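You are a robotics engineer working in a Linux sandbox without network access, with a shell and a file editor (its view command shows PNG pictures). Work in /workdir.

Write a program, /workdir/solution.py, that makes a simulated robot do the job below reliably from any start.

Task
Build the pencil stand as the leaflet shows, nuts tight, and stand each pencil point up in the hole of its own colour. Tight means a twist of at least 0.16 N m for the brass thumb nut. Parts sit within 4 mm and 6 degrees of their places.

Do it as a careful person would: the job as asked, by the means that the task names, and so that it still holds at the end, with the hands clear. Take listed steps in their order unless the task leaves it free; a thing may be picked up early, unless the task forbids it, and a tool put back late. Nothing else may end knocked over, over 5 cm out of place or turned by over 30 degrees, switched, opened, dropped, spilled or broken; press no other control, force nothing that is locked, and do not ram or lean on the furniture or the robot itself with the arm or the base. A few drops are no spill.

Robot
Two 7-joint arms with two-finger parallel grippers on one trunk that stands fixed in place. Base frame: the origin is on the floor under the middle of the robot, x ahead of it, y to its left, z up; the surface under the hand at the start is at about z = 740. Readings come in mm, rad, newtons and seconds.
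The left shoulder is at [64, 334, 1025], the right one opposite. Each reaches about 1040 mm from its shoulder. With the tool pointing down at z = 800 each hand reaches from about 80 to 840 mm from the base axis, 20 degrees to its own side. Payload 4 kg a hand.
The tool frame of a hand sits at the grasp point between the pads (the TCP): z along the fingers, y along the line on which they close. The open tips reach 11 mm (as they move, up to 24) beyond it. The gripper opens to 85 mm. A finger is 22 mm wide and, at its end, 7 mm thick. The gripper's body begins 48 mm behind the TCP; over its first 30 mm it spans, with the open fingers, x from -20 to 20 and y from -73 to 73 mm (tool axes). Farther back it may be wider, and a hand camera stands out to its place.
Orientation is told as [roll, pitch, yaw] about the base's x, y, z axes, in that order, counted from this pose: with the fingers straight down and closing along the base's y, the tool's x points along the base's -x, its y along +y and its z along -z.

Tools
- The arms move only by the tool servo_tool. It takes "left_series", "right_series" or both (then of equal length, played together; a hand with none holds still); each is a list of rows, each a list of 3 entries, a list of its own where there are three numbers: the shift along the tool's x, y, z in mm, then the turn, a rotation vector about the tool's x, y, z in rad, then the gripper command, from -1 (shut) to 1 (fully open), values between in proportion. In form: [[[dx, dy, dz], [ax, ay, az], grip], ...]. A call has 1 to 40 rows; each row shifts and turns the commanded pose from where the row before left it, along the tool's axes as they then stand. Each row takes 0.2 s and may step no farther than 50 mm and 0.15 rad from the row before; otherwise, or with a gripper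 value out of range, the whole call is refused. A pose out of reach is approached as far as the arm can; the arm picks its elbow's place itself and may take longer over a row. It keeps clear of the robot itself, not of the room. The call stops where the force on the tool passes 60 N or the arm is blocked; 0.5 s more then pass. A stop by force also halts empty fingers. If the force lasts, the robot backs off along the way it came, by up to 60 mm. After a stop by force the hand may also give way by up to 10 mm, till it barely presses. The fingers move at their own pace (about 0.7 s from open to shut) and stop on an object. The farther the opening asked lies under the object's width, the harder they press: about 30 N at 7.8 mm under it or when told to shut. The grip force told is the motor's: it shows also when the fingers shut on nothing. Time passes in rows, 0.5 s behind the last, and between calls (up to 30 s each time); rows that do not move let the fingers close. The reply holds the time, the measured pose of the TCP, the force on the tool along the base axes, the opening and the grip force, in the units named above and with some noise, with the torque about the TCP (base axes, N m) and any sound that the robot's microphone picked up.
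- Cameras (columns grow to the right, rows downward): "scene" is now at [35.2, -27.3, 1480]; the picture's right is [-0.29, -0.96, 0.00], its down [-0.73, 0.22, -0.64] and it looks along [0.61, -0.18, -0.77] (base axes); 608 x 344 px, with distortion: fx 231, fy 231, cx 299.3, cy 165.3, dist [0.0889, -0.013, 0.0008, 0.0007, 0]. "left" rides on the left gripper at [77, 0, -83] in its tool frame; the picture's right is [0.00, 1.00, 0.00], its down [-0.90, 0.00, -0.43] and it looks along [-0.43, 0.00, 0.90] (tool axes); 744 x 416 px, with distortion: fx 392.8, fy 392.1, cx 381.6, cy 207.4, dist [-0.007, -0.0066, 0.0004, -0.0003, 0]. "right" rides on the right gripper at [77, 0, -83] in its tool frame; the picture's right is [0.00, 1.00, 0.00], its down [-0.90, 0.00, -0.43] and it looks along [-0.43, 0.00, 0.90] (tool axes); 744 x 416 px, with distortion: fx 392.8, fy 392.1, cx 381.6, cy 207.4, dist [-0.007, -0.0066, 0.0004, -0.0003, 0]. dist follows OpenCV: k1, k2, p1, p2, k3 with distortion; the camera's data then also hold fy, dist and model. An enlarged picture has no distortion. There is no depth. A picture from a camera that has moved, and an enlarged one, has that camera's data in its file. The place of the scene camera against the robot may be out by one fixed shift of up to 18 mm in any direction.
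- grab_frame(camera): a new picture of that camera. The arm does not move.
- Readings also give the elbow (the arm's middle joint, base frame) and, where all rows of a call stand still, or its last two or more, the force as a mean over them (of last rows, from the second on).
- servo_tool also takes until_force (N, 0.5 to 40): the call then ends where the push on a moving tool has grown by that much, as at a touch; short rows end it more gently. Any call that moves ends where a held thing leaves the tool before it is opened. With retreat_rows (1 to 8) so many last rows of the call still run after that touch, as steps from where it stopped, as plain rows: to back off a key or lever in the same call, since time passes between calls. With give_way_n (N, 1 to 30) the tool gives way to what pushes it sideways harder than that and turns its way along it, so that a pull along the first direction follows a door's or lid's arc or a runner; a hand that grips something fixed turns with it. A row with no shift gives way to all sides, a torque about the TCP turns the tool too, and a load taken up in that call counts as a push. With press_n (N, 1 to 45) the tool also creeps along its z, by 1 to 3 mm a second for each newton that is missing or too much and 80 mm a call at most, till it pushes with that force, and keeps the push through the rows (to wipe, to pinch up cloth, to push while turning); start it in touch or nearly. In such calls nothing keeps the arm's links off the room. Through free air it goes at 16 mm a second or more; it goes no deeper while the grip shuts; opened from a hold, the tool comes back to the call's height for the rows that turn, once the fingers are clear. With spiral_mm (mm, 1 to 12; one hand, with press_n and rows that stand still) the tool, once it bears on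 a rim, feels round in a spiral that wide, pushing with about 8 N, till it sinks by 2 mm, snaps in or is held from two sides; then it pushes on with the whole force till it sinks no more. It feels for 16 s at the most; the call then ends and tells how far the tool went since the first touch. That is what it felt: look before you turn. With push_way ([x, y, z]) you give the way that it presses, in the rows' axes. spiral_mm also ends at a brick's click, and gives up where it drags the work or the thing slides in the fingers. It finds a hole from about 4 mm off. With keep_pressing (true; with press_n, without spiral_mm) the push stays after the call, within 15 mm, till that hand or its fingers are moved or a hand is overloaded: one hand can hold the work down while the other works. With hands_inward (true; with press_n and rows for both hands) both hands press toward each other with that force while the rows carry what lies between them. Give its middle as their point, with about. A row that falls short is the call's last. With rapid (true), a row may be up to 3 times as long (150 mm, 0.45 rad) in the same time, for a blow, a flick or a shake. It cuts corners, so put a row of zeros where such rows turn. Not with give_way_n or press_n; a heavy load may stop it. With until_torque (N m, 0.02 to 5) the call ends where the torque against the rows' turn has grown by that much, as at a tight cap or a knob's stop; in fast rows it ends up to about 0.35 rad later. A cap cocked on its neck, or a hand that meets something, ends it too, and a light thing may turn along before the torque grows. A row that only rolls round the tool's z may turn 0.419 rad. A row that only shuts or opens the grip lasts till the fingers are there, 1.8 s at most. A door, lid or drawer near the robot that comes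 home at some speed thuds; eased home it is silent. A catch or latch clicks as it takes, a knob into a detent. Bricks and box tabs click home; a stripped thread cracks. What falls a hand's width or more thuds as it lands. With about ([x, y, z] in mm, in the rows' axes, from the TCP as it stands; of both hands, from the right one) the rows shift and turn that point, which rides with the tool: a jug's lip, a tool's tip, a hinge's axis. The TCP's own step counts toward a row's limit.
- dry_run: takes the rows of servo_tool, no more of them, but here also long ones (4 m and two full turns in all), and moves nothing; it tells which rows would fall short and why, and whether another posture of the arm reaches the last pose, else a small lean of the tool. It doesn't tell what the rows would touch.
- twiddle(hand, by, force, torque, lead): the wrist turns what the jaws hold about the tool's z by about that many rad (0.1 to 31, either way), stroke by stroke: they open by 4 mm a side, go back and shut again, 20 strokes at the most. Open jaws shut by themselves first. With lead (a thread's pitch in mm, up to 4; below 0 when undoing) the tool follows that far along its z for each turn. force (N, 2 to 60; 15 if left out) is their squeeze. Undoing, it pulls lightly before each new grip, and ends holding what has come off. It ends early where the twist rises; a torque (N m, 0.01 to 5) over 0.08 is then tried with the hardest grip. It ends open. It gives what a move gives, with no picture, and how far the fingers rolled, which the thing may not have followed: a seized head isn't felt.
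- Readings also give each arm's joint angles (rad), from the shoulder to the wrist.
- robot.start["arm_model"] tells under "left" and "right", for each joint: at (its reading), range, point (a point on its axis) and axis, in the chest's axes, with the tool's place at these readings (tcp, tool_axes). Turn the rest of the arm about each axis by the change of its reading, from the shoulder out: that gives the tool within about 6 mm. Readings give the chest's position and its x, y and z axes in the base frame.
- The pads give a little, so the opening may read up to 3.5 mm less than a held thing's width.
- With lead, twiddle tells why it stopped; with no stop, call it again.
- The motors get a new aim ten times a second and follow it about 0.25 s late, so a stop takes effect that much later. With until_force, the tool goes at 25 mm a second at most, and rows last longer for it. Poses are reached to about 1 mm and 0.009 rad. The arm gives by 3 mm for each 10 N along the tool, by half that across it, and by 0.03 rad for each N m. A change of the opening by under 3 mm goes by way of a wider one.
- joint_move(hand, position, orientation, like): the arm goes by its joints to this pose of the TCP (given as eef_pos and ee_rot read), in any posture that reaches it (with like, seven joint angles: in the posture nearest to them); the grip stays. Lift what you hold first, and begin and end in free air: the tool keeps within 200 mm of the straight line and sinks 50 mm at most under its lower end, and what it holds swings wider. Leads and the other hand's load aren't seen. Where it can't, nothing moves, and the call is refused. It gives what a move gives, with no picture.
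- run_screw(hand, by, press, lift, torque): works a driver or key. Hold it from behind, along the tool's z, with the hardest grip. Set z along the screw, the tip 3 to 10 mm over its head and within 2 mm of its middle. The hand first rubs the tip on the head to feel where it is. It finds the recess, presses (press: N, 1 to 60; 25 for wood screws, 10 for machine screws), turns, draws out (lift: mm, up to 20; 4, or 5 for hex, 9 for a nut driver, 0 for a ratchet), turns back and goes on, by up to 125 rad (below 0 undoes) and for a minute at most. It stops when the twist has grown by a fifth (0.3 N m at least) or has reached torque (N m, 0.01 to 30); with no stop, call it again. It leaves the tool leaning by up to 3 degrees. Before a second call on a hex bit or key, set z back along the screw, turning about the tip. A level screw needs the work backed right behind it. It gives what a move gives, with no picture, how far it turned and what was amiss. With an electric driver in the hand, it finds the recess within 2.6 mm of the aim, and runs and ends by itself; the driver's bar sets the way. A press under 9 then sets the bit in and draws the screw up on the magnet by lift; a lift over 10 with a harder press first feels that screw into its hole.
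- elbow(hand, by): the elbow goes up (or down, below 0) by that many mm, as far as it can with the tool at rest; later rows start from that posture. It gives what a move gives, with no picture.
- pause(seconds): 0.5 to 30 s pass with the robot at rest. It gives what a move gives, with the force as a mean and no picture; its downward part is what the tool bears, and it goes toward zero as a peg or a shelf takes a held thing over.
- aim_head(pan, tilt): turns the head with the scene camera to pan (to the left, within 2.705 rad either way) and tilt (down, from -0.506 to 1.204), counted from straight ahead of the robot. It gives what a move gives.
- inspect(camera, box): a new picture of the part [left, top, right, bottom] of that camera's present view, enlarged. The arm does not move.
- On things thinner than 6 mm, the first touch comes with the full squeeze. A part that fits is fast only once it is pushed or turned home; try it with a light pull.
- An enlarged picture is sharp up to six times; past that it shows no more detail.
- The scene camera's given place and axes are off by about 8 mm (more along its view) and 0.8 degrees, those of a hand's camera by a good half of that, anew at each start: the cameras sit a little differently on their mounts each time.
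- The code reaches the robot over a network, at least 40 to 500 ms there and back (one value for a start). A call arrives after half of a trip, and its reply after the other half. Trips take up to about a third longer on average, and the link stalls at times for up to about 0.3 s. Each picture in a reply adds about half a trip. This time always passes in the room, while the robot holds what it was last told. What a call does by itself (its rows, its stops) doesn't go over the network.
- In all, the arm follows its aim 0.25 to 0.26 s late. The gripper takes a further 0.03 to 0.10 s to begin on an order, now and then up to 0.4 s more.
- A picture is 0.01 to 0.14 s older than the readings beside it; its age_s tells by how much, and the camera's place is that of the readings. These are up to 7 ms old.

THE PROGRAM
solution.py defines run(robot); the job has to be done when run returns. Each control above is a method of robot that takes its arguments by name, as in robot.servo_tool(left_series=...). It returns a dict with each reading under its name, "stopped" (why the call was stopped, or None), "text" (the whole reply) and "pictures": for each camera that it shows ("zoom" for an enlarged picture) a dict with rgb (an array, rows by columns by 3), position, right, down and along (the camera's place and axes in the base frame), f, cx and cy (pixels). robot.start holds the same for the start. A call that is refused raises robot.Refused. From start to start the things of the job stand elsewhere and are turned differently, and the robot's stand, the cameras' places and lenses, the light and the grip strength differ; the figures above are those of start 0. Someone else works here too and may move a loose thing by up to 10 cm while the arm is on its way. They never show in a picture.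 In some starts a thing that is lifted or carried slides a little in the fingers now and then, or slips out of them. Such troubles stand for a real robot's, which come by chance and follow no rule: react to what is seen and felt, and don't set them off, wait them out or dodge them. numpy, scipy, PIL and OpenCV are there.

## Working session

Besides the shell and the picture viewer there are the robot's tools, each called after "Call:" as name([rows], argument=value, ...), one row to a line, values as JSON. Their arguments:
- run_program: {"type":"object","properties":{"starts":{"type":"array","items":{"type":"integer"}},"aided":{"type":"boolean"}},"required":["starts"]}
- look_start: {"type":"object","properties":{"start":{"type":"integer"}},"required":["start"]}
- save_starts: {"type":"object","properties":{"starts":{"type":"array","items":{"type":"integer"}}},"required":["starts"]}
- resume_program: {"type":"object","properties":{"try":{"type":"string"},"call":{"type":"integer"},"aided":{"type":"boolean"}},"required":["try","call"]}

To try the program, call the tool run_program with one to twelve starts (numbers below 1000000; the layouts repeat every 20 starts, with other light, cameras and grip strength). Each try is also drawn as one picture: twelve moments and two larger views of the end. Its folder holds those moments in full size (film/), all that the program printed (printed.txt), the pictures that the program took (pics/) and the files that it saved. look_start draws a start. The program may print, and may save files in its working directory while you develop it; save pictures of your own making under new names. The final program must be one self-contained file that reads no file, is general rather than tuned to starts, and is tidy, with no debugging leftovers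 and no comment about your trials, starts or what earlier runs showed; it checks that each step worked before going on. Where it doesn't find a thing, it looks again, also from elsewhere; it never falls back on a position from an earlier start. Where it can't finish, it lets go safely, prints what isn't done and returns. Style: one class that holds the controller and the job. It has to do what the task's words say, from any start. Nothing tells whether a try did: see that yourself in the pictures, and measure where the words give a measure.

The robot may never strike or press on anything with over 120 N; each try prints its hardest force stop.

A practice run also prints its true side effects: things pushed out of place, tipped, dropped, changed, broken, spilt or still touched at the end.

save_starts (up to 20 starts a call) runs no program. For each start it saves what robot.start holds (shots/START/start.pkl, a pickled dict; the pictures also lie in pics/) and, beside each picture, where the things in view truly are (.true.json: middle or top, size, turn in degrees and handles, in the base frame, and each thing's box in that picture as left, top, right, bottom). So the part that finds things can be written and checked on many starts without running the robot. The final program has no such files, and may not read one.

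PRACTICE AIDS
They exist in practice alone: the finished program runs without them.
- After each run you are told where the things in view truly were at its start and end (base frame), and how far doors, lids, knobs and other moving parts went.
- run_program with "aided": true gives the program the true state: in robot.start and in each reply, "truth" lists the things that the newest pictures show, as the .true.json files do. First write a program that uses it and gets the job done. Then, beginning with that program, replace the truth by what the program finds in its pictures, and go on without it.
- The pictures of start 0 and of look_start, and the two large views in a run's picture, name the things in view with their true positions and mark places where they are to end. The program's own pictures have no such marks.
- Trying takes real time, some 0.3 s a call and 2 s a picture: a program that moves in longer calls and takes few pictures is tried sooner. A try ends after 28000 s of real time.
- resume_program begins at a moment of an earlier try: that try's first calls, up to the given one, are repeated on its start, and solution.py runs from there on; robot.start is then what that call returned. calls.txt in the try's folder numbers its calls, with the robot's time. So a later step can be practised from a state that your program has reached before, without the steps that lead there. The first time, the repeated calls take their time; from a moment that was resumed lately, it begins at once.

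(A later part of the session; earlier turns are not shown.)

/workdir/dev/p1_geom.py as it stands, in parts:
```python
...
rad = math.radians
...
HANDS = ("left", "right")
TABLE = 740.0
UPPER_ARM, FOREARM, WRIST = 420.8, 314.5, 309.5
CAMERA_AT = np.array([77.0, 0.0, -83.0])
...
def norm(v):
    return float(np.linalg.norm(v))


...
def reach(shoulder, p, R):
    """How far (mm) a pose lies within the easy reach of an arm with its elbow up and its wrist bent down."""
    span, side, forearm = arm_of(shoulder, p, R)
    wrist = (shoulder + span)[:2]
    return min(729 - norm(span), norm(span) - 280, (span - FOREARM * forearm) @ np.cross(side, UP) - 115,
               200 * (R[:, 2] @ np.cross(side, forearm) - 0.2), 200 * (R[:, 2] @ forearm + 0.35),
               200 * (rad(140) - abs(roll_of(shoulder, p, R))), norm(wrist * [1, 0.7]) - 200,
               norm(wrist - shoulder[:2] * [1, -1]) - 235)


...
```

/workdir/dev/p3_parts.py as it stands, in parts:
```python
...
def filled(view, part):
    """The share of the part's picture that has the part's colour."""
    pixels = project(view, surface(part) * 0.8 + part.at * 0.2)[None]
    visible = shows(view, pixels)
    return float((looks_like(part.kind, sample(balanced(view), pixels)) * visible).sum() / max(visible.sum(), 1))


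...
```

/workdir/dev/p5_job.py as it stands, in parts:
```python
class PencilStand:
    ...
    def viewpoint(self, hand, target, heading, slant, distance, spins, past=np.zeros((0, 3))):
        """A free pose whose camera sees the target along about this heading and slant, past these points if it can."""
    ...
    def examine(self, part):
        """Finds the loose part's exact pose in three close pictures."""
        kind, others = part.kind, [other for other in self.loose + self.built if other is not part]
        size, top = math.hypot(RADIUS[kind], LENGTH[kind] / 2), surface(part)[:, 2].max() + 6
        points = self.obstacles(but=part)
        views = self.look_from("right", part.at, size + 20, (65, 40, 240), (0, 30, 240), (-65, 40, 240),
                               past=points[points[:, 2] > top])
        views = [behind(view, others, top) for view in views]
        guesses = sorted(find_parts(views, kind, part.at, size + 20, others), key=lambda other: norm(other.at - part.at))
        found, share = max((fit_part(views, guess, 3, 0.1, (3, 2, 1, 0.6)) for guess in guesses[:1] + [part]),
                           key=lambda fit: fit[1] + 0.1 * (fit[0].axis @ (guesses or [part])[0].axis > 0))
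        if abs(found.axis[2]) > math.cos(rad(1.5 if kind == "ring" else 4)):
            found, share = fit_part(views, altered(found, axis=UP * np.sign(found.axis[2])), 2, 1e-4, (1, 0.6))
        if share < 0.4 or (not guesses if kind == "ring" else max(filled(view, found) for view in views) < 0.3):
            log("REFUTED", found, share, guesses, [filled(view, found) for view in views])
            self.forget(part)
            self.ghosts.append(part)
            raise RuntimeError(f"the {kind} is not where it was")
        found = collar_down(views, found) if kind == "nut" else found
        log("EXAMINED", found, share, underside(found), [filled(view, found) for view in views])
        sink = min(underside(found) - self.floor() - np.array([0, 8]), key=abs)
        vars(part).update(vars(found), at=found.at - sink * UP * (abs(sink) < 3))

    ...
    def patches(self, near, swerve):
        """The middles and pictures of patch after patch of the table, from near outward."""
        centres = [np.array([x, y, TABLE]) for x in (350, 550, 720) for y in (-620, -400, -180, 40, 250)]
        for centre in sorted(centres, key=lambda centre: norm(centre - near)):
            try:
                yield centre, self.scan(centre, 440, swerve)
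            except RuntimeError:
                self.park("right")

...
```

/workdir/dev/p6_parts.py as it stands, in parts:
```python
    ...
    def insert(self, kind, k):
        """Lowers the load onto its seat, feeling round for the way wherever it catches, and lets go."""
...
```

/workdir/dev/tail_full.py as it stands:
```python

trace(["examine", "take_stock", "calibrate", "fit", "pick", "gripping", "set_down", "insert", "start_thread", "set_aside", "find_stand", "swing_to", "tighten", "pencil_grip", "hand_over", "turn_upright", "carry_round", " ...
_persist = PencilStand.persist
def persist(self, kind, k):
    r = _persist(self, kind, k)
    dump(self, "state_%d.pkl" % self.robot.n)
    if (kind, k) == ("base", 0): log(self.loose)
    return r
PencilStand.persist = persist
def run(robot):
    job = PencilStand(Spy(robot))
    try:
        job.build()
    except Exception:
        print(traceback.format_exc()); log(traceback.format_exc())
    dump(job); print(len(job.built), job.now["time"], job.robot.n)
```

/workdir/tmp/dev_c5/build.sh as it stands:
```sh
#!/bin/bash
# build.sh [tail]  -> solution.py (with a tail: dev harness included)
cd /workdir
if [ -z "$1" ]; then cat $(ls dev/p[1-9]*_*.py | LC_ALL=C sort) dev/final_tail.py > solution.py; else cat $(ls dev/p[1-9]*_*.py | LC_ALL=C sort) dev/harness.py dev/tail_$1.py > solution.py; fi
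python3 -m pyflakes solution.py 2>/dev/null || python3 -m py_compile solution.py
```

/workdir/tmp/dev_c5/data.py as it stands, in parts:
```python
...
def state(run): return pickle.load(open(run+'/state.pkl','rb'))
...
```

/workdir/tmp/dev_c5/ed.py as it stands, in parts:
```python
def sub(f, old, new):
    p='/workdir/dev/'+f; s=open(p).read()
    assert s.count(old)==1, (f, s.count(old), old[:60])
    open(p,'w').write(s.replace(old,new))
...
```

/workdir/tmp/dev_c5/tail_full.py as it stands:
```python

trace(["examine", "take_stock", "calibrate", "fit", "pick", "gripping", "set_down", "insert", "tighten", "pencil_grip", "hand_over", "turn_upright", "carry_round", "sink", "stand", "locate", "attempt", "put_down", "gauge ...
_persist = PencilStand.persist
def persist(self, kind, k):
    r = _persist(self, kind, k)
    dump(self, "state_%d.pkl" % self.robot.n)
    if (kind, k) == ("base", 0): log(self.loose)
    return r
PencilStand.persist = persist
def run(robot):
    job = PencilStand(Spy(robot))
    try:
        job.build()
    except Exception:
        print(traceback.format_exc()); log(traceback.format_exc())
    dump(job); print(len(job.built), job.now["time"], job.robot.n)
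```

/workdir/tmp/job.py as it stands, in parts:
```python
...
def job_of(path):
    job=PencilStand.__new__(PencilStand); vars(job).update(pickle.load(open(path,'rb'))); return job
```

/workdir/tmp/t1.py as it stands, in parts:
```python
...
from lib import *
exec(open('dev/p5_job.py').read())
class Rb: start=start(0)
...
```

```bash
cd /workdir && python3 - <<'EOF'
import sys; sys.path.insert(0,'dev')
from ed import *
sub('dev/p1_geom.py','''               norm(wrist - shoulder[:2] * [1, -1]) - 235)''','''               norm(wrist - shoulder[:2] * [1, -1]) - 235, SIDE_ROOM - abs(wrist[1]))''')
sub('dev/p1_geom.py','''TABLE = 740.0
''','''TABLE, SIDE_ROOM = 740.0, 770.0
''')
sub('dev/p5_job.py','max(filled(view, found) for view in views) < 0.3)','max(filled(view, found) for view in views) < 0.6)')
sub('dev/p5_job.py','for y in (-620, -400, -180, 40, 250)]','for y in (-610, -400, -180, 40, 250)]')
EOF
dev/build.sh full && cat tmp/job.py
```

```text
import sys,os,pickle,warnings; sys.path.insert(0,'/workdir/tmp'); sys.path.insert(0,'/workdir/dev'); os.chdir('/workdir/tmp')
warnings.simplefilter('ignore')
exec(open('/workdir/solution.py').read())
os.chdir('/workdir')
from data import *; from mont import mont
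def job_of(path):
    job=PencilStand.__new__(PencilStand); vars(job).update(pickle.load(open(path,'rb'))); return job
Traceback (most recent call last):
  File "<stdin>", line 3, in <module>
  File "/workdir/dev/ed.py", line 2, in sub
    p='/workdir/dev/'+f; s=open(p).read()
                           ~~~~^^^
FileNotFoundError: [Errno 2] No such file or directory: '/workdir/dev/dev/p1_geom.py'
```

```bash
cd /workdir && python3 - <<'EOF'
import sys; sys.path.insert(0,'dev')
from ed import *
sub('p1_geom.py','''               norm(wrist - shoulder[:2] * [1, -1]) - 235)''','''               norm(wrist - shoulder[:2] * [1, -1]) - 235, SIDE_ROOM - abs(wrist[1]))''')
sub('p1_geom.py','''TABLE = 740.0
''','''TABLE, SIDE_ROOM = 740.0, 770.0
''')
sub('p5_job.py','max(filled(view, found) for view in views) < 0.3)','max(filled(view, found) for view in views) < 0.6)')
sub('p5_job.py','for y in (-620, -400, -180, 40, 250)]','for y in (-610, -400, -180, 40, 250)]')
EOF
dev/build.sh full && cat > tmp/t52.py <<'EOF'
exec(open('/workdir/tmp/job.py').read())
job=job_of('runs/023_start0/state.pkl')
for x in (350,550,720):
  for y in (-610,-400,-180,40,250):
    centre=np.array([x,y,TABLE]); heading=np.clip(90+(520-x)/4,60,130); o=[]
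    for side in (1,-1):
        try:
            p,R=job.viewpoint("right", centre - [15, 0, 0], rad(side * heading), 22, 440, [side * heading])
            cam=p+R@CAMERA_AT; o.append((p.round(),(p-WRIST*R[:,2]).round(),cam.round()))
        except RuntimeError as e: o.append(e)
    print(x,y,*[str(q).replace('array','') for q in o]) if y<-300 else None
EOF
python3 tmp/t52.py
```

```text
350 -610 (([ 335., -664., 1075.]), ([ 272., -711., 1374.]), ([ 394., -680., 1171.])) (([ 431., -567., 1063.]), ([ 471., -484., 1358.]), ([ 499., -596., 1148.]))
350 -400 (([ 407., -540., 1040.]), ([ 410., -666., 1323.]), ([ 485., -579., 1113.])) (([ 441., -284., 1040.]), ([ 476., -163., 1323.]), ([ 526., -266., 1113.]))
550 -610 (([ 481., -679., 1068.]), ([ 370., -739., 1350.]), ([ 523., -701., 1171.])) (([ 544., -472., 1050.]), ([ 496., -320., 1315.]), ([ 598., -458., 1148.]))
550 -400 (([ 474., -524., 1050.]), ([ 356., -632., 1315.]), ([ 513., -563., 1148.])) (([ 544., -262., 1050.]), ([ 496., -110., 1315.]), ([ 598., -248., 1148.]))
720 -610 (([ 574., -686., 1043.]), ([ 399., -734., 1295.]), ([ 588., -727., 1148.])) (([ 629., -478., 1043.]), ([ 502., -350., 1295.]), ([ 662., -451., 1148.]))
720 -400 (([ 598., -508., 1043.]), ([ 442., -599., 1295.]), ([ 623., -543., 1148.])) (([ 625., -340., 1064.]), ([ 492., -288., 1339.]), ([ 659., -321., 1171.]))
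```

Call:
run_program(starts=[60,61,62,63,64,65,66,67,68,69,70,71])

```text
start 60: the program ran to its end; ended at 1834 s after 748 calls; force stops 0; side effects: none; picture: runs/024_start60/film.png
truly, at the start (base frame, mm): stone stand base middle [612.0, -210.0, 786.0], turned -90.0 degrees; walnut spacer middle [656.0, 45.0, 773.0], turned 45.0 degrees; walnut spacer middle [766.0, -33.0, 765.0], turned -27.0 degrees; walnut spacer middle [650.0, -94.0, 765.0], turned -180.0 degrees; colour wheel ring middle [630.0, 168.0, 764.0], turned -15.0 degrees; teal brush cup middle [796.0, 99.0, 782.0], turned 91.0 degrees; signal red pencil middle [682.0, -507.0, 760.0], turned 175.0 degrees; bright orange pencil middle [694.0, -383.0, 760.0], turned 175.0 degrees; canary yellow pencil middle [679.0, -582.0, 760.0], turned -5.0 degrees; meadow green pencil middle [688.0, -432.0, 760.0], turned 175.0 degrees; lake teal pencil middle [699.0, -333.0, 760.0], turned 175.0 degrees; true blue pencil middle [684.0, -532.0, 760.0], turned -5.0 degrees; royal purple pencil middle [686.0, -457.0, 760.0], turned 175.0 degrees; lotus pink pencil middle [675.0, -607.0, 760.0], turned 175.0 degrees; chalk white pencil middle [694.0, -408.0, 760.0], turned 175.0 degrees; mist grey pencil middle [677.0, -557.0, 760.0], turned 175.0 degrees
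truly, at the end (base frame, mm): stone stand base middle [611.0, -210.0, 786.0], turned -91.0 degrees; walnut spacer middle [620.0, -176.0, 791.0], turned 43.0 degrees; walnut spacer middle [577.0, -219.0, 791.0], turned -57.0 degrees; walnut spacer middle [636.0, -235.0, 791.0], turned 168.0 degrees; colour wheel ring middle [612.0, -210.0, 820.0], turned 149.0 degrees; teal brush cup middle [613.0, -209.0, 808.0], turned 76.0 degrees; signal red pencil middle [584.0, -258.0, 843.0], turned 123.0 degrees; bright orange pencil middle [563.0, -237.0, 843.0], turned 90.0 degrees; canary yellow pencil middle [556.0, -209.0, 843.0], turned 32.0 degrees; meadow green pencil middle [564.0, -182.0, 844.0], turned -137.0 degrees; lake teal pencil middle [585.0, -161.0, 843.0], turned 168.0 degrees; true blue pencil middle [612.0, -154.0, 843.0], turned -141.0 degrees; royal purple pencil middle [641.0, -162.0, 843.0], turned 133.0 degrees; lotus pink pencil middle [661.0, -182.0, 844.0], turned 141.0 degrees; chalk white pencil middle [668.0, -211.0, 843.0], turned -117.0 degrees; mist grey pencil middle [660.0, -239.0, 843.0], turned -153.0 degrees
Trouble with spacer 2: the spacer slipped out of the right hand.
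Trouble with ring 1: the ring did not go home.
Trouble with ring 1: the ring slipped out of the right hand.
Trouble with ring 1: the ring has moved.
24 1833.8 748

start 61: the program ran to its end; ended at 1987 s after 694 calls; force stops 0; side effects: none; picture: runs/024_start61/film.png
truly, at the start (base frame, mm): stone stand base middle [649.0, -204.0, 786.0], turned 175.0 degrees; walnut spacer middle [471.0, -41.0, 748.0], turned -80.0 degrees; walnut spacer middle [549.0, 1.0, 773.0], turned -136.0 degrees; walnut spacer middle [579.0, -69.0, 773.0], turned -17.0 degrees; colour wheel ring middle [589.0, 161.0, 764.0], turned -15.0 degrees; teal brush cup middle [433.0, 80.0, 782.0], turned -147.0 degrees; signal red pencil middle [599.0, -525.0, 760.0], turned 178.0 degrees; bright orange pencil middle [606.0, -400.0, 760.0], turned 178.0 degrees; canary yellow pencil middle [601.0, -600.0, 760.0], turned -2.0 degrees; meadow green pencil middle [602.0, -450.0, 760.0], turned 178.0 degrees; lake teal pencil middle [607.0, -350.0, 760.0], turned 178.0 degrees; true blue pencil middle [603.0, -550.0, 760.0], turned -2.0 degrees; royal purple pencil middle [601.0, -475.0, 760.0], turned 178.0 degrees; lotus pink pencil middle [598.0, -625.0, 760.0], turned 178.0 degrees; chalk white pencil middle [607.0, -425.0, 760.0], turned 178.0 degrees; mist grey pencil middle [598.0, -575.0, 760.0], turned 178.0 degrees
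truly, at the end (base frame, mm): stone stand base middle [649.0, -205.0, 786.0], turned 176.0 degrees; walnut spacer middle [643.0, -171.0, 791.0], turned 154.0 degrees; walnut spacer middle [622.0, -229.0, 791.0], turned -165.0 degrees; walnut spacer middle [683.0, -218.0, 791.0], turned -41.0 degrees; colour wheel ring middle [650.0, -205.0, 820.0], turned 56.0 degrees; teal brush cup middle [651.0, -205.0, 808.0], turned 178.0 degrees; signal red pencil middle [604.0, -174.0, 843.0], turned -167.0 degrees; bright orange pencil middle [625.0, -155.0, 843.0], turned -138.0 degrees; canary yellow pencil middle [654.0, -149.0, 843.0], turned -46.0 degrees; meadow green pencil middle [681.0, -159.0, 843.0], turned 160.0 degrees; lake teal pencil middle [700.0, -181.0, 843.0], turned 78.0 degrees; true blue pencil middle [706.0, -210.0, 843.0], turned 18.0 degrees; royal purple pencil middle [696.0, -237.0, 843.0], turned -174.0 degrees; lotus pink pencil middle [675.0, -256.0, 844.0], turned -131.0 degrees; chalk white pencil middle [646.0, -261.0, 843.0], turned 150.0 degrees; mist grey pencil middle [619.0, -252.0, 843.0], turned 83.0 degrees
Trouble with nut 1: the nut slipped out of the right hand.
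Trouble with nut 1: the nut is not where it was.
24 1986.2 694

start 62: the program ran to its end; ended at 1677 s after 689 calls; force stops 0; side effects: none; picture: runs/024_start62/film.png
truly, at the start (base frame, mm): stone stand base middle [579.0, -179.0, 786.0], turned -87.0 degrees; walnut spacer middle [470.0, 154.0, 765.0], turned -121.0 degrees; walnut spacer middle [750.0, -9.0, 765.0], turned 2.0 degrees; walnut spacer middle [707.0, -120.0, 765.0], turned -72.0 degrees; colour wheel ring middle [588.0, 160.0, 764.0], turned -15.0 degrees; teal brush cup middle [713.0, 53.0, 782.0], turned 94.0 degrees; signal red pencil middle [606.0, -495.0, 760.0], turned -178.0 degrees; bright orange pencil middle [603.0, -370.0, 760.0], turned -178.0 degrees; canary yellow pencil middle [613.0, -570.0, 760.0], turned 2.0 degrees; meadow green pencil middle [603.0, -420.0, 760.0], turned -178.0 degrees; lake teal pencil middle [601.0, -320.0, 760.0], turned -178.0 degrees; true blue pencil middle [611.0, -520.0, 760.0], turned 2.0 degrees; royal purple pencil middle [604.0, -445.0, 760.0], turned -178.0 degrees; lotus pink pencil middle [612.0, -595.0, 760.0], turned -178.0 degrees; chalk white pencil middle [606.0, -395.0, 760.0], turned -178.0 degrees; mist grey pencil middle [608.0, -545.0, 760.0], turned -178.0 degrees
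truly, at the end (base frame, mm): stone stand base middle [581.0, -179.0, 786.0], turned -88.0 degrees; walnut spacer middle [589.0, -145.0, 791.0], turned -157.0 degrees; walnut spacer middle [547.0, -190.0, 791.0], turned -48.0 degrees; walnut spacer middle [607.0, -204.0, 791.0], turned -104.0 degrees; colour wheel ring middle [581.0, -179.0, 820.0], turned 32.0 degrees; teal brush cup middle [582.0, -179.0, 808.0], turned 90.0 degrees; signal red pencil middle [552.0, -132.0, 843.0], turned -167.0 degrees; bright orange pencil middle [579.0, -124.0, 843.0], turned 158.0 degrees; canary yellow pencil middle [608.0, -129.0, 843.0], turned -51.0 degrees; meadow green pencil middle [629.0, -149.0, 844.0], turned 148.0 degrees; lake teal pencil middle [638.0, -177.0, 843.0], turned -133.0 degrees; true blue pencil middle [630.0, -205.0, 844.0], turned -147.0 degrees; royal purple pencil middle [611.0, -227.0, 843.0], turned -44.0 degrees; lotus pink pencil middle [584.0, -235.0, 843.0], turned 153.0 degrees; chalk white pencil middle [555.0, -228.0, 844.0], turned 146.0 degrees; mist grey pencil middle [534.0, -209.0, 843.0], turned 98.0 degrees
24 1676.5 688

start 63: the program ran to its end; ended at 1559 s after 553 calls; force stops 0; side effects: none; picture: runs/024_start63/film.png
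truly, at the start (base frame, mm): stone stand base middle [507.0, -204.0, 786.0], turned -177.0 degrees; walnut spacer middle [715.0, 102.0, 765.0], turned -39.0 degrees; walnut spacer middle [717.0, -19.0, 765.0], turned 72.0 degrees; walnut spacer middle [552.0, 34.0, 773.0], turned 19.0 degrees; colour wheel ring middle [589.0, 154.0, 764.0], turned -19.0 degrees; teal brush cup middle [636.0, -140.0, 782.0], turned -97.0 degrees; signal red pencil middle [596.0, -495.0, 760.0], turned 179.0 degrees; bright orange pencil middle [600.0, -370.0, 760.0], turned 179.0 degrees; canary yellow pencil middle [599.0, -570.0, 760.0], turned -1.0 degrees; meadow green pencil middle [597.0, -420.0, 760.0], turned 179.0 degrees; lake teal pencil middle [600.0, -320.0, 760.0], turned 179.0 degrees; true blue pencil middle [599.0, -520.0, 760.0], turned -1.0 degrees; royal purple pencil middle [597.0, -445.0, 760.0], turned 179.0 degrees; lotus pink pencil middle [596.0, -595.0, 760.0], turned 179.0 degrees; chalk white pencil middle [601.0, -395.0, 760.0], turned 179.0 degrees; mist grey pencil middle [595.0, -545.0, 760.0], turned 179.0 degrees
truly, at the end (base frame, mm): stone stand base middle [505.0, -203.0, 786.0], turned -177.0 degrees; walnut spacer middle [495.0, -170.0, 791.0], turned -48.0 degrees; walnut spacer middle [482.0, -230.0, 791.0], turned 64.0 degrees; walnut spacer middle [541.0, -211.0, 791.0], turned -14.0 degrees; colour wheel ring middle [506.0, -202.0, 820.0], turned 63.0 degrees; teal brush cup middle [506.0, -201.0, 808.0], turned -96.0 degrees; signal red pencil middle [456.0, -177.0, 843.0], turned -172.0 degrees; bright orange pencil middle [474.0, -156.0, 843.0], turned -170.0 degrees; canary yellow pencil middle [503.0, -147.0, 843.0],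 turned -33.0 degrees; meadow green pencil middle [531.0, -152.0, 843.0], turned 117.0 degrees; lake teal pencil middle [552.0, -172.0, 843.0], turned 96.0 degrees; true blue pencil middle [561.0, -199.0, 843.0], turned 56.0 degrees; royal purple pencil middle [556.0, -228.0, 843.0], turned -159.0 degrees; lotus pink pencil middle [536.0, -249.0, 843.0], turned -141.0 degrees; chalk white pencil middle [509.0, -259.0, 844.0], turned -151.0 degrees; mist grey pencil middle [480.0, -253.0, 843.0], turned 114.0 degrees
24 1558.1 553

start 64: the program ran to its end; ended at 1679 s after 674 calls; force stops 0; side effects: none; picture: runs/024_start64/film.png
truly, at the start (base frame, mm): stone stand base middle [564.0, -196.0, 786.0], turned -83.0 degrees; walnut spacer middle [675.0, -59.0, 773.0], turned 15.0 degrees; walnut spacer middle [705.0, -132.0, 765.0], turned -97.0 degrees; walnut spacer middle [716.0, 135.0, 765.0], turned -48.0 degrees; colour wheel ring middle [588.0, 160.0, 764.0], turned -15.0 degrees; teal brush cup middle [730.0, 23.0, 760.0], turned 87.0 degrees; signal red pencil middle [589.0, -529.0, 760.0], turned 175.0 degrees; bright orange pencil middle [602.0, -404.0, 760.0], turned 175.0 degrees; canary yellow pencil middle [587.0, -604.0, 760.0], turned -5.0 degrees; meadow green pencil middle [596.0, -454.0, 760.0], turned 175.0 degrees; lake teal pencil middle [606.0, -355.0, 760.0], turned 175.0 degrees; true blue pencil middle [591.0, -554.0, 760.0], turned -5.0 degrees; royal purple pencil middle [594.0, -479.0, 760.0], turned 175.0 degrees; lotus pink pencil middle [583.0, -629.0, 760.0], turned 175.0 degrees; chalk white pencil middle [602.0, -430.0, 760.0], turned 175.0 degrees; mist grey pencil middle [585.0, -579.0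, 760.0], turned 175.0 degrees
truly, at the end (base frame, mm): stone stand base middle [565.0, -197.0, 786.0], turned -83.0 degrees; walnut spacer middle [533.0, -210.0, 791.0], turned -12.0 degrees; walnut spacer middle [593.0, -219.0, 791.0], turned -102.0 degrees; walnut spacer middle [570.0, -162.0, 791.0], turned -49.0 degrees; colour wheel ring middle [565.0, -197.0, 820.0], turned 37.0 degrees; teal brush cup middle [563.0, -197.0, 808.0], turned -158.0 degrees; signal red pencil middle [531.0, -153.0, 843.0], turned -172.0 degrees; bright orange pencil middle [558.0, -141.0, 843.0], turned 155.0 degrees; canary yellow pencil middle [587.0, -145.0, 843.0], turned -68.0 degrees; meadow green pencil middle [610.0, -163.0, 843.0], turned 80.0 degrees; lake teal pencil middle [621.0, -190.0, 843.0], turned -125.0 degrees; true blue pencil middle [616.0, -219.0, 843.0], turned -144.0 degrees; royal purple pencil middle [599.0, -242.0, 844.0], turned -122.0 degrees; lotus pink pencil middle [572.0, -253.0, 844.0], turned -148.0 degrees; chalk white pencil middle [543.0, -249.0, 843.0], turned 114.0 degrees; mist grey pencil middle [520.0, -231.0, 843.0], turned 101.0 degrees
Trouble with cup 1: the cup cannot be seated in this grip.
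24 1679.3 674

start 65: the program ran to its end; ended at 1877 s after 683 calls; force stops 0; side effects: none; picture: runs/024_start65/film.png
truly, at the start (base frame, mm): stone stand base middle [616.0, -191.0, 786.0], turned -82.0 degrees; walnut spacer middle [475.0, -91.0, 765.0], turned -94.0 degrees; walnut spacer middle [412.0, 108.0, 765.0], turned -49.0 degrees; walnut spacer middle [618.0, -53.0, 773.0], turned 107.0 degrees; colour wheel ring middle [596.0, 159.0, 764.0], turned -15.0 degrees; teal brush cup middle [488.0, -202.0, 782.0], turned 53.0 degrees; signal red pencil middle [602.0, -523.0, 760.0], turned 166.0 degrees; bright orange pencil middle [635.0, -402.0, 760.0], turned 166.0 degrees; canary yellow pencil middle [588.0, -596.0, 760.0], turned -14.0 degrees; meadow green pencil middle [621.0, -450.0, 760.0], turned 166.0 degrees; lake teal pencil middle [648.0, -354.0, 760.0], turned 166.0 degrees; true blue pencil middle [600.0, -548.0, 760.0], turned -14.0 degrees; royal purple pencil middle [615.0, -474.0, 760.0], turned 166.0 degrees; lotus pink pencil middle [579.0, -620.0, 760.0], turned 166.0 degrees; chalk white pencil middle [631.0, -427.0, 760.0], turned 166.0 degrees; mist grey pencil middle [590.0, -571.0, 760.0], turned 166.0 degrees
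truly, at the end (base frame, mm): stone stand base middle [617.0, -191.0, 786.0], turned -83.0 degrees; walnut spacer middle [584.0, -205.0, 791.0], turned -102.0 degrees; walnut spacer middle [623.0, -156.0, 791.0], turned -95.0 degrees; walnut spacer middle [646.0, -213.0, 791.0], turned 80.0 degrees; colour wheel ring middle [617.0, -191.0, 820.0], turned 37.0 degrees; teal brush cup middle [617.0, -192.0, 808.0], turned 42.0 degrees; signal red pencil middle [584.0, -147.0, 843.0], turned 9.0 degrees; bright orange pencil middle [610.0, -136.0, 843.0], turned 162.0 degrees; canary yellow pencil middle [639.0, -140.0, 843.0], turned -72.0 degrees; meadow green pencil middle [661.0, -157.0, 843.0], turned 73.0 degrees; lake teal pencil middle [673.0, -184.0, 843.0], turned -109.0 degrees; true blue pencil middle [668.0, -213.0, 843.0], turned 7.0 degrees; royal purple pencil middle [651.0, -235.0, 843.0], turned 154.0 degrees; lotus pink pencil middle [624.0, -247.0, 843.0], turned 134.0 degrees; chalk white pencil middle [595.0, -243.0, 843.0], turned 105.0 degrees; mist grey pencil middle [573.0, -225.0, 843.0], turned 52.0 degrees
Trouble with the black pencil: a finger touched something beside the pencil.
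24 1875.8 683

start 66: the program ran to its end; ended at 1576 s after 621 calls; force stops 0; side effects: none; picture: runs/024_start66/film.png
truly, at the start (base frame, mm): stone stand base middle [617.0, -208.0, 786.0], turned -92.0 degrees; walnut spacer middle [485.0, 28.0, 765.0], turned 164.0 degrees; walnut spacer middle [786.0, -14.0, 765.0], turned 94.0 degrees; walnut spacer middle [784.0, -277.0, 765.0], turned -175.0 degrees; colour wheel ring middle [638.0, 160.0, 764.0], turned -15.0 degrees; teal brush cup middle [494.0, -35.0, 782.0], turned -83.0 degrees; signal red pencil middle [670.0, -531.0, 760.0], turned 176.0 degrees; bright orange pencil middle [681.0, -406.0, 760.0], turned 176.0 degrees; canary yellow pencil middle [668.0, -606.0, 760.0], turned -4.0 degrees; meadow green pencil middle [675.0, -456.0, 760.0], turned 176.0 degrees; lake teal pencil middle [684.0, -356.0, 760.0], turned 176.0 degrees; true blue pencil middle [672.0, -556.0, 760.0], turned -4.0 degrees; royal purple pencil middle [673.0, -481.0, 760.0], turned 176.0 degrees; lotus pink pencil middle [664.0, -630.0, 760.0], turned 176.0 degrees; chalk white pencil middle [681.0, -431.0, 760.0], turned 176.0 degrees; mist grey pencil middle [666.0, -580.0, 760.0], turned 176.0 degrees
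truly, at the end (base frame, mm): stone stand base middle [618.0, -209.0, 786.0], turned -92.0 degrees; walnut spacer middle [583.0, -217.0, 791.0], turned 124.0 degrees; walnut spacer middle [641.0, -235.0, 791.0], turned 77.0 degrees; colour wheel ring middle [618.0, -208.0, 820.0], turned 148.0 degrees; teal brush cup middle [617.0, -209.0, 808.0], turned -103.0 degrees; signal red pencil middle [588.0, -256.0, 843.0], turned 139.0 degrees; bright orange pencil middle [568.0, -235.0, 843.0], turned 75.0 degrees; canary yellow pencil middle [562.0, -207.0, 843.0], turned 52.0 degrees; meadow green pencil middle [570.0, -178.0, 844.0], turned 88.0 degrees; lake teal pencil middle [591.0, -159.0, 843.0], turned 169.0 degrees; true blue pencil middle [619.0, -152.0, 843.0], turned -40.0 degrees; royal purple pencil middle [647.0, -161.0, 843.0], turned 112.0 degrees; lotus pink pencil middle [667.0, -182.0, 844.0], turned -28.0 degrees; chalk white pencil middle [674.0, -210.0, 843.0], turned -81.0 degrees; mist grey pencil middle [665.0, -238.0, 843.0], turned -174.0 degrees; coal black pencil middle [644.0, -258.0, 844.0], turned -124.0 degrees
24 1576.1 621

start 67: the program ran to its end; ended at 1597 s after 595 calls; force stops 0; side effects: none; picture: runs/024_start67/film.png
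truly, at the start (base frame, mm): stone stand base middle [569.0, -206.0, 786.0], turned -8.0 degrees; walnut spacer middle [414.0, -216.0, 765.0], turned -45.0 degrees; walnut spacer middle [469.0, -86.0, 748.0], turned 88.0 degrees; walnut spacer middle [696.0, -64.0, 765.0], turned -34.0 degrees; colour wheel ring middle [588.0, 160.0, 764.0], turned -15.0 degrees; teal brush cup middle [715.0, -128.0, 782.0], turned 135.0 degrees; signal red pencil middle [608.0, -515.0, 760.0], turned -179.0 degrees; bright orange pencil middle [608.0, -390.0, 760.0], turned -179.0 degrees; canary yellow pencil middle [613.0, -590.0, 760.0], turned 1.0 degrees; meadow green pencil middle [607.0, -440.0, 760.0], turned -179.0 degrees; lake teal pencil middle [608.0, -340.0, 760.0], turned -179.0 degrees; true blue pencil middle [612.0, -540.0, 760.0], turned 1.0 degrees; royal purple pencil middle [607.0, -465.0, 760.0], turned -179.0 degrees; lotus pink pencil middle [611.0, -615.0, 760.0], turned -179.0 degrees; chalk white pencil middle [611.0, -415.0, 760.0], turned -179.0 degrees; mist grey pencil middle [609.0, -565.0, 760.0], turned -179.0 degrees
truly, at the end (base frame, mm): stone stand base middle [569.0, -206.0, 786.0], turned -8.0 degrees; walnut spacer middle [574.0, -241.0, 791.0], turned -47.0 degrees; walnut spacer middle [598.0, -185.0, 791.0], turned -38.0 degrees; walnut spacer middle [537.0, -192.0, 791.0], turned -80.0 degrees; colour wheel ring middle [569.0, -206.0, 820.0], turned -8.0 degrees; teal brush cup middle [570.0, -207.0, 808.0], turned 126.0 degrees; signal red pencil middle [576.0, -150.0, 843.0], turned 133.0 degrees; bright orange pencil middle [603.0, -162.0, 843.0], turned 89.0 degrees; canary yellow pencil middle [621.0, -184.0, 843.0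], turned -147.0 degrees; meadow green pencil middle [624.0, -214.0, 843.0], turned -105.0 degrees; lake teal pencil middle [613.0, -241.0, 843.0], turned -121.0 degrees; true blue pencil middle [590.0, -258.0, 843.0], turned -7.0 degrees; royal purple pencil middle [561.0, -262.0, 843.0], turned -133.0 degrees; lotus pink pencil middle [535.0, -250.0, 843.0], turned 108.0 degrees; chalk white pencil middle [516.0, -227.0, 843.0], turned 79.0 degrees; mist grey pencil middle [513.0, -198.0, 843.0], turned -145.0 degrees
Trouble with the teal pencil: the pencil has moved.
24 1596.3 595

start 68: the program ran to its end; ended at 1708 s after 644 calls; force stops 0; side effects: none; picture: runs/024_start68/film.png
truly, at the start (base frame, mm): stone stand base middle [645.0, -187.0, 786.0], turned -65.0 degrees; walnut spacer middle [671.0, -1.0, 773.0], turned 0.0 degrees; walnut spacer middle [523.0, -175.0, 765.0], turned 24.0 degrees; walnut spacer middle [398.0, 55.0, 765.0], turned 179.0 degrees; colour wheel ring middle [588.0, 160.0, 764.0], turned -15.0 degrees; teal brush cup middle [723.0, 67.0, 782.0], turned -129.0 degrees; signal red pencil middle [635.0, -516.0, 760.0], turned -176.0 degrees; bright orange pencil middle [628.0, -391.0, 760.0], turned -176.0 degrees; canary yellow pencil middle [644.0, -590.0, 760.0], turned 4.0 degrees; meadow green pencil middle [630.0, -441.0, 760.0], turned -176.0 degrees; lake teal pencil middle [625.0, -341.0, 760.0], turned -176.0 degrees; true blue pencil middle [640.0, -540.0, 760.0], turned 4.0 degrees; royal purple pencil middle [631.0, -466.0, 760.0], turned -176.0 degrees; lotus pink pencil middle [644.0, -615.0, 760.0], turned -176.0 degrees; chalk white pencil middle [632.0, -416.0, 760.0],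 turned -176.0 degrees; mist grey pencil middle [638.0, -566.0, 760.0], turned -176.0 degrees
truly, at the end (base frame, mm): stone stand base middle [644.0, -187.0, 786.0], turned -65.0 degrees; walnut spacer middle [617.0, -209.0, 791.0], turned -14.0 degrees; walnut spacer middle [677.0, -198.0, 791.0], turned 31.0 degrees; colour wheel ring middle [644.0, -186.0, 820.0], turned 55.0 degrees; teal brush cup middle [643.0, -186.0, 808.0], turned -156.0 degrees; signal red pencil middle [598.0, -154.0, 843.0], turned -155.0 degrees; bright orange pencil middle [621.0, -135.0, 843.0], turned 168.0 degrees; canary yellow pencil middle [649.0, -130.0, 843.0], turned -27.0 degrees; meadow green pencil middle [676.0, -141.0, 843.0], turned -146.0 degrees; lake teal pencil middle [694.0, -163.0, 843.0], turned 80.0 degrees; true blue pencil middle [699.0, -191.0, 843.0], turned 58.0 degrees; royal purple pencil middle [689.0, -219.0, 844.0], turned -151.0 degrees; lotus pink pencil middle [667.0, -237.0, 843.0], turned 170.0 degrees; chalk white pencil middle [639.0, -242.0, 843.0], turned 144.0 degrees; mist grey pencil middle [612.0, -232.0, 843.0], turned 94.0 degrees; coal black pencil middle [593.0, -209.0, 843.0], turned -107.0 degrees
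Trouble with nut 2: the nut slipped out of the right hand.
24 1707.9 644

start 69: the program ran to its end; ended at 1551 s after 572 calls; force stops 0; side effects: none; picture: runs/024_start69/film.png
truly, at the start (base frame, mm): stone stand base middle [582.0, -191.0, 786.0], turned 15.0 degrees; walnut spacer middle [392.0, 19.0, 765.0], turned -147.0 degrees; walnut spacer middle [456.0, -161.0, 765.0], turned -34.0 degrees; walnut spacer middle [539.0, -34.0, 773.0], turned 103.0 degrees; colour wheel ring middle [577.0, 151.0, 764.0], turned -14.0 degrees; teal brush cup middle [711.0, -134.0, 782.0], turned -2.0 degrees; signal red pencil middle [638.0, -515.0, 760.0], turned -177.0 degrees; bright orange pencil middle [634.0, -390.0, 760.0], turned -177.0 degrees; canary yellow pencil middle [646.0, -590.0, 760.0], turned 3.0 degrees; meadow green pencil middle [634.0, -440.0, 760.0], turned -177.0 degrees; lake teal pencil middle [631.0, -340.0, 760.0], turned -177.0 degrees; true blue pencil middle [643.0, -540.0, 760.0], turned 3.0 degrees; royal purple pencil middle [636.0, -465.0, 760.0], turned -177.0 degrees; lotus pink pencil middle [645.0, -615.0, 760.0], turned -177.0 degrees; chalk white pencil middle [637.0, -415.0, 760.0], turned -177.0 degrees; mist grey pencil middle [641.0, -565.0, 760.0], turned -177.0 degrees
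truly, at the end (base frame, mm): stone stand base middle [582.0, -191.0, 786.0], turned 15.0 degrees; walnut spacer middle [599.0, -160.0, 791.0], turned -48.0 degrees; walnut spacer middle [599.0, -223.0, 791.0], turned 76.0 degrees; colour wheel ring middle [582.0, -191.0, 820.0], turned 15.0 degrees; teal brush cup middle [581.0, -190.0, 808.0], turned -7.0 degrees; signal red pencil middle [568.0, -137.0, 843.0], turned 148.0 degrees; bright orange pencil middle [597.0, -137.0, 843.0], turned 125.0 degrees; canary yellow pencil middle [622.0, -152.0, 843.0], turned -95.0 degrees; meadow green pencil middle [636.0, -177.0, 843.0], turned -144.0 degrees; lake teal pencil middle [636.0, -206.0, 843.0], turned -133.0 degrees; true blue pencil middle [621.0, -231.0, 843.0], turned 15.0 degrees; royal purple pencil middle [596.0, -246.0, 843.0], turned 151.0 degrees; lotus pink pencil middle [567.0, -245.0, 843.0], turned 130.0 degrees; chalk white pencil middle [542.0, -231.0, 843.0], turned 110.0 degrees; mist grey pencil middle [528.0, -205.0, 843.0], turned -101.0 degrees; coal black pencil middle [528.0, -176.0, 843.0], turned 18.0 degrees
24 1550.6 572

start 70: the program ran to its end; ended at 3957 s after 1594 calls; force stops 0; side effects: none; picture: runs/024_start70/film.png
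truly, at the start (base frame, mm): stone stand base middle [578.0, -190.0, 786.0], turned -90.0 degrees; walnut spacer middle [723.0, 60.0, 765.0], turned -55.0 degrees; walnut spacer middle [432.0, -239.0, 765.0], turned 147.0 degrees; walnut spacer middle [635.0, 4.0, 773.0], turned -42.0 degrees; colour wheel ring middle [588.0, 160.0, 764.0], turned -15.0 degrees; teal brush cup middle [695.0, -229.0, 782.0], turned 130.0 degrees; signal red pencil middle [593.0, -504.0, 760.0], turned -179.0 degrees; bright orange pencil middle [592.0, -379.0, 760.0], turned -179.0 degrees; canary yellow pencil middle [598.0, -579.0, 760.0], turned 1.0 degrees; meadow green pencil middle [591.0, -429.0, 760.0], turned -179.0 degrees; lake teal pencil middle [591.0, -329.0, 760.0], turned -179.0 degrees; true blue pencil middle [597.0, -529.0, 760.0], turned 1.0 degrees; royal purple pencil middle [591.0, -454.0, 760.0], turned -179.0 degrees; lotus pink pencil middle [597.0, -604.0, 760.0], turned -179.0 degrees; chalk white pencil middle [594.0, -404.0, 760.0], turned -179.0 degrees; mist grey pencil middle [594.0, -554.0, 760.0], turned -179.0 degrees
truly, at the end (base frame, mm): stone stand base middle [577.0, -191.0, 786.0], turned -89.0 degrees; walnut spacer middle [586.0, -156.0, 791.0], turned -66.0 degrees; walnut spacer middle [603.0, -216.0, 791.0], turned 119.0 degrees; walnut spacer middle [544.0, -200.0, 791.0], turned -56.0 degrees; colour wheel ring middle [578.0, -191.0, 820.0], turned 31.0 degrees; teal brush cup middle [578.0, -192.0, 808.0], turned 140.0 degrees; signal red pencil middle [549.0, -143.0, 843.0], turned 157.0 degrees; bright orange pencil middle [577.0, -135.0, 843.0], turned 152.0 degrees; canary yellow pencil middle [605.0, -142.0, 843.0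], turned -84.0 degrees; meadow green pencil middle [626.0, -162.0, 844.0], turned 146.0 degrees; lake teal pencil middle [634.0, -191.0, 843.0], turned -137.0 degrees; true blue pencil middle [627.0, -219.0, 843.0], turned 15.0 degrees; royal purple pencil middle [607.0, -240.0, 843.0], turned -169.0 degrees; lotus pink pencil middle [579.0, -247.0, 843.0], turned 132.0 degrees; chalk white pencil middle [550.0, -240.0, 844.0], turned 155.0 degrees; coal black pencil middle [594.0, -480.0, 760.0], turned 1.0 degrees
Trouble with ring 1: the ring slipped out of the right hand.
Trouble with nut 1: the nut slipped out of the right hand.
Trouble with nut 2: the nut slipped out of the right hand.
Trouble with nut 2: the nut did not take its thread.
Trouble with nut 2: the nut is not where it was.
Trouble with nut 3: no nut is to be seen.
Trouble with nut 3: the nut slipped out of the right hand.
Trouble with the grey pencil: the grey pencil did not go into its pocket.
Trouble with the grey pencil: the grey pencil is not to be seen.
Trouble with the grey pencil: the grey pencil is not to be seen.
Trouble with the grey pencil: the grey pencil is not to be seen.
Trouble with the grey pencil: the grey pencil is not to be seen.
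Trouble with the grey pencil: the grey pencil is not to be seen.
Trouble with the grey pencil: the grey pencil is not to be seen.
Trouble with the grey pencil: the grey pencil is not to be seen.
Not done: the grey pencil, the black pencil, the brown pencil.
21 3956.8 1594

start 71: the program ran to its end; ended at 1328 s after 384 calls; force stops 0; side effects: none; picture: runs/024_start71/film.png
truly, at the start (base frame, mm): stone stand base middle [516.0, -239.0, 786.0], turned 19.0 degrees; walnut spacer middle [700.0, -319.0, 765.0], turned 5.0 degrees; walnut spacer middle [404.0, -28.0, 765.0], turned 102.0 degrees; walnut spacer middle [728.0, -274.0, 765.0], turned 77.0 degrees; colour wheel ring middle [597.0, 107.0, 764.0], turned -17.0 degrees; teal brush cup middle [715.0, -182.0, 782.0], turned -1.0 degrees; signal red pencil middle [611.0, -576.0, 760.0], turned 180.0 degrees; bright orange pencil middle [614.0, -451.0, 760.0], turned 180.0 degrees; canary yellow pencil middle [615.0, -651.0, 760.0], turned 0.0 degrees; meadow green pencil middle [612.0, -501.0, 760.0], turned 180.0 degrees; lake teal pencil middle [614.0, -401.0, 760.0], turned 180.0 degrees; true blue pencil middle [615.0, -601.0, 760.0], turned 0.0 degrees; royal purple pencil middle [612.0, -526.0, 760.0], turned 180.0 degrees; lotus pink pencil middle [613.0, -676.0, 760.0], turned 180.0 degrees; chalk white pencil middle [616.0, -476.0, 760.0], turned 180.0 degrees; mist grey pencil middle [611.0, -626.0, 760.0], turned 180.0 degrees
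truly, at the end (base frame, mm): stone stand base middle [515.0, -239.0, 786.0], turned 19.0 degrees; walnut spacer middle [531.0, -207.0, 791.0], turned 7.0 degrees; walnut spacer middle [479.0, -242.0, 791.0], turned 76.0 degrees; walnut spacer middle [535.0, -269.0, 791.0], turned 122.0 degrees; colour wheel ring middle [515.0, -239.0, 820.0], turned 19.0 degrees; teal brush cup middle [619.0, -272.0, 760.0], turned 18.0 degrees; signal red pencil middle [611.0, -576.0, 760.0], turned 180.0 degrees; bright orange pencil middle [614.0, -451.0, 760.0], turned 180.0 degrees; canary yellow pencil middle [615.0, -651.0, 760.0], turned 0.0 degrees; meadow green pencil middle [612.0, -501.0, 760.0], turned 180.0 degrees; lake teal pencil middle [614.0, -401.0, 760.0], turned 180.0 degrees; true blue pencil middle [615.0, -601.0, 760.0], turned 0.0 degrees; royal purple pencil middle [612.0, -526.0, 760.0], turned 180.0 degrees; lotus pink pencil middle [613.0, -676.0, 760.0], turned 180.0 degrees; chalk white pencil middle [616.0, -476.0, 760.0], turned 180.0 degrees; mist grey pencil middle [611.0, -626.0, 760.0], turned 180.0 degrees
Trouble with cup 1: the cup slipped out of the right hand.
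Trouble with cup 1: the cup cannot be gripped where it is.
Trouble with cup 1: the cup cannot be gripped where it is.
Trouble with cup 1: the cup cannot be gripped where it is.
Trouble with cup 1: the cup cannot be gripped where it is.
Trouble with cup 1: the cup cannot be gripped where it is.
Trouble with cup 1: the cup cannot be gripped where it is.
Trouble with cup 1: the cup cannot be gripped where it is.
Not done: cup 1, the red pencil, the orange pencil, the yellow pencil, the green pencil, the teal pencil, the blue pencil, the purple pencil, the pink pencil, the white pencil, the grey pencil, the black pencil, the brown pencil.
11 1327.9 384
```

```bash
cd /workdir && cp solution.py tmp/solution_024.py && rm -rf tmp/dev024 && cp -r dev tmp/dev024 && grep -n "^> attempt\|^! attempt" runs/024_start71/log.txt | tail -18 | cut -c1-150; grep -n "> attempt \[cup, 0, 0\]" -A60 runs/024_start71/log.txt | grep -v "  miss" | cut -c1-250 | head -60
```

```text
301:> attempt [nut, 1, 0] 
366:> attempt [nut, 2, 0] 
429:> attempt [cup, 0, 0] 
470:! attempt the cup slipped out of the right hand
471:> attempt [cup, 0, 1] 
533:! attempt the cup cannot be gripped where it is
534:> attempt [cup, 0, 2] 
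596:! attempt the cup cannot be gripped where it is
597:> attempt [cup, 0, 3] 
659:! attempt the cup cannot be gripped where it is
660:> attempt [cup, 0, 4] 
722:! attempt the cup cannot be gripped where it is
723:> attempt [cup, 0, 5] 
785:! attempt the cup cannot be gripped where it is
786:> attempt [cup, 0, 6] 
848:! attempt the cup cannot be gripped where it is
849:> attempt [cup, 0, 7] 
911:! attempt the cup cannot be gripped where it is
429:> attempt [cup, 0, 0] 
430-> fit [cup, 0] 
431-> examine [<cup [ 715.1 -181.6  782.6] [-0.015 -0.017  1.   ] 0.68>] 
432-  #174 t=820.4 servo_tool {'right_series': 7} right p=[703.4, -232.7, 914.8] F=[0.3, -0.9, 1.1] T=[0.02, -0.04, 0.0] w=34.4 ff=0.1 j=[0.2, 0.9, 0.4, 1.0, -0.7, 1.3, -1.5] 
434-  #175 t=0.0 inspect {'camera': 'right', 'box': [152, 41, 606, 295]} {'1.63 times; it has an f, cx and cy of its own': ''}
435-  #176 t=823.4 servo_tool {'right_series': 9} right p=[639.6, -153.1, 901.9] F=[0.1, 0.5, 0.9] T=[-0.02, 0.03, -0.01] w=34.4 ff=0.0 j=[1.1, 0.8, 0.9, 1.7, -0.2, 0.5, -1.7] 
437-  #177 t=0.0 inspect {'camera': 'right', 'box': [158, 40, 610, 293]} {'1.64 times; it has an f, cx and cy of its own': ''}
438-  #178 t=828.3 servo_tool {'right_series': 14} right p=[682.0, -138.8, 914.8] F=[0.0, -0.2, 0.3] T=[-0.01, -0.03, -0.01] w=34.4 ff=0.1 j=[0.2, 0.9, -0.6, 1.0, 0.9, 1.4, 1.4] 
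440-  #179 t=0.0 inspect {'camera': 'right', 'box': [155, 42, 608, 295]} {'1.63 times; it has an f, cx and cy of its own': ''}
441-< find_parts [<cup [ 714.9 -182.6  783.7] [-0.007  0.004  1.   ] 0.85>]
442-EXAMINED <cup [ 714.8 -182.5  783.8] [-0.  0.  1.] 0.85> 0.86 741.26 [1.00, 1.00, 1.00]
443-> gripping [<cup [ 714.8 -182.5  782.8] [-0.  0.  1.] 0.85>, [<cup [ 514.5 -238.9  808.8] [0. 0. 1.] 0>]] 
444-< gripping [[ 714.81 -182.54  836.62], R(z=[ 0. -0. -1.],x=[0.99 0.15 0.  ]), 52.00, <cup [ 714.8 -182.5  782.8] [-0.  0.  1.] 0.85>]
445-> pick [<cup [ 714.8 -182.5  782.8] [-0.  0.  1.] 0.85>, [ 714.81 -182.54  836.62], R(z=[ 0. -0. -1.],x=[0.99 0.15 0.  ]), 52.00, <cup [ 714.8 -182.5  782.8] [-0.  0.  1.] 0.85>] 
446-  #180 t=832.5 servo_tool {'right_series': 10} right p=[715.1, -180.8, 875.5] F=[0.8, 0.8, 1.4] T=[-0.04, 0.04, 0.0] w=52.4 ff=0.2 j=[0.4, 1.1, 0.6, 0.7, -0.5, 1.4, 0.1] 
448-  #181 t=0.0 inspect {'camera': 'right', 'box': [140, 60, 630, 333]} {'1.51 times; it has an f, cx and cy of its own': ''}
449-SEEN <cup [ 714.4 -182.4  782.8] [-0.  0.  1.] 0.85> 0.83 [-0.39  0.12  0.  ]
450-  #182 t=833.6 servo_tool {'right_series': 1} right p=[713.9, -183.6, 858.6] F=[0.7, 0.8, 0.3] T=[0.0, 0.01, -0.01] w=52.4 ff=0.1 j=[0.4, 1.1, 0.6, 0.8, -0.5, 1.4, 0.2] 
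452-  #183 t=834.5 servo_tool {'right_series': 1} right p=[713.9, -183.7, 859.2] F=[0.1, 0.2, -0.1] T=[-0.02, -0.01, 0.0] w=52.4 ff=0.1 j=[0.4, 1.1, 0.6, 0.8, -0.5, 1.4, 0.2] 
454-  #184 t=835.4 servo_tool {'right_series': 1} right p=[714.9, -183.2, 859.8] F=[0.0, 0.6, -1.7] T=[-0.04, 0.02, 0.0] w=52.4 ff=0.1 j=[0.4, 1.1, 0.6, 0.8, -0.5, 1.4, 0.2] 
456-  #185 t=837.1 servo_tool {'until_force': 6, 'right_series': 5} right p=[714.7, -183.7, 835.3] F=[-0.5, 0.1, 0.3] T=[0.01, 0.0, -0.01] w=52.4 ff=0.1 j=[0.4, 1.1, 0.6, 0.8, -0.5, 1.4, 0.2] 
458-  #186 t=838.8 servo_tool {'right_series': 1} right p=[714.8, -182.9, 835.4] F=[-0.3, 0.7, -0.4] T=[-0.03, 0.01, -0.01] w=39.5 ff=28.6 j=[0.4, 1.1, 0.6, 0.8, -0.5, 1.4, 0.2] 
460-  #187 t=839.8 servo_tool {'right_series': 1} right p=[714.6, -183.8, 861.4] F=[0.1, 0.8, 1.3] T=[0.04, -0.03, -0.01] w=28.8 ff=0.8 j=[0.4, 1.1, 0.6, 0.8, -0.5, 1.4, 0.2] 
462-HELD <cup [-0.1  0.  52.6] [-0.    -0.002 -1.   ] 0.85>
463-> insert [cup, 0] 
464-  #188 t=840.9 servo_tool {'right_series': 10} right p=[715.7, -183.3, 863.3] F=[-0.7, 0.4, 1.9] T=[-0.02, 0.03, -0.01] w=0.1 ff=20.5 j=[0.4, 1.1, 0.6, 0.8, -0.5, 1.4, 0.1] {'stopped': 'stopped in row 1 (right hand): the held thing left the tool;
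466-  #189 t=842.4 servo_tool {'right_series': 1} right p=[715.0, -183.5, 861.1] F=[0.0, 0.7, 0.3] T=[-0.03, 0.0, -0.01] w=47.9 ff=0.0 j=[0.4, 1.1, 0.6, 0.8, -0.5, 1.4, 0.1] 
468-! insert the cup slipped out of the right hand
469-! fit the cup slipped out of the right hand
470-! attempt the cup slipped out of the right hand
471-> attempt [cup, 0, 1] 
472-> put_down [] 
473-  #190 t=844.0 servo_tool {'left_series': 1} left p=[500.8, 550.8, 1060.6] F=[0.3, 0.4, 0.3] T=[-0.01, 0.03, -0.01] w=84.8 ff=0.1 j=[-1.0, 0.6, -1.0, 1.3, 0.4, 1.4, 0.3] 
475-  #191 t=847.9 servo_tool {'right_series': 15} right p=[500.0, -548.8, 1060.2] F=[-0.1, -0.7, 0.8] T=[-0.04, 0.04, 0.0] w=47.9 ff=0.1 j=[-0.1, 0.4, 0.7, 1.3, -0.4, 1.4, 0.9] 
477-> find_stand [] 
478-  #192 t=851.4 servo_tool {'right_series': 11} right p=[505.3, -297.7, 1057.3] F=[0.8, 0.2, -0.2] T=[0.01, -0.01, 0.04] w=85.3 ff=0.0 j=[0.8, 0.6, 1.4, 1.5, -0.6, 1.6, -1.2] 
480-  #193 t=0.0 inspect {'camera': 'right', 'box': [0, 0, 744, 416]} {'0.98 times; it has an f, cx and cy of its own': ''}
481-  #194 t=855.8 servo_tool {'right_series': 12} right p=[484.5, -188.1, 1056.8] F=[-0.9, -0.5, -0.6] T=[-0.06, 0.03, 0.01] w=85.3 ff=0.1 j=[-0.3, 0.6, -1.3, 1.4, 0.7, 1.6, 1.2] 
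483-  #195 t=0.0 inspect {'camera': 'right', 'box': [0, 0, 744, 416]} {'0.98 times; it has an f, cx and cy of its own': ''}
484-  #196 t=861.1 servo_tool {'right_series': 14} right p=[510.4, -265.0, 984.2] F=[-0.7, -0.3, -0.8] T=[-0.01, 0.02, 0.03] w=85.3 ff=0.0 j=[0.8, 0.7, 1.3, 1.6, -0.7, 1.4, -1.2] 
486-  #197 t=0.0 inspect {'camera': 'right', 'box': [135, 30, 624, 304]} {'1.51 times; it has an f, cx and cy of its own': ''}
487-  #198 t=865.4 servo_tool {'right_series': 11} right p=[501.0, -217.7, 984.2] F=[0.4, 0.2, 0.5] T=[0.0, -0.03, -0.04] w=85.3 ff=0.0 j=[-0.4, 0.8, -1.4, 1.6, 0.8, 1.5, 1.1] 
489-  #199 t=0.0 inspect {'camera': 'right', 'box': [136, 29, 626, 303]} {'1.51 times; it has an f, cx and cy of its own': ''}
```

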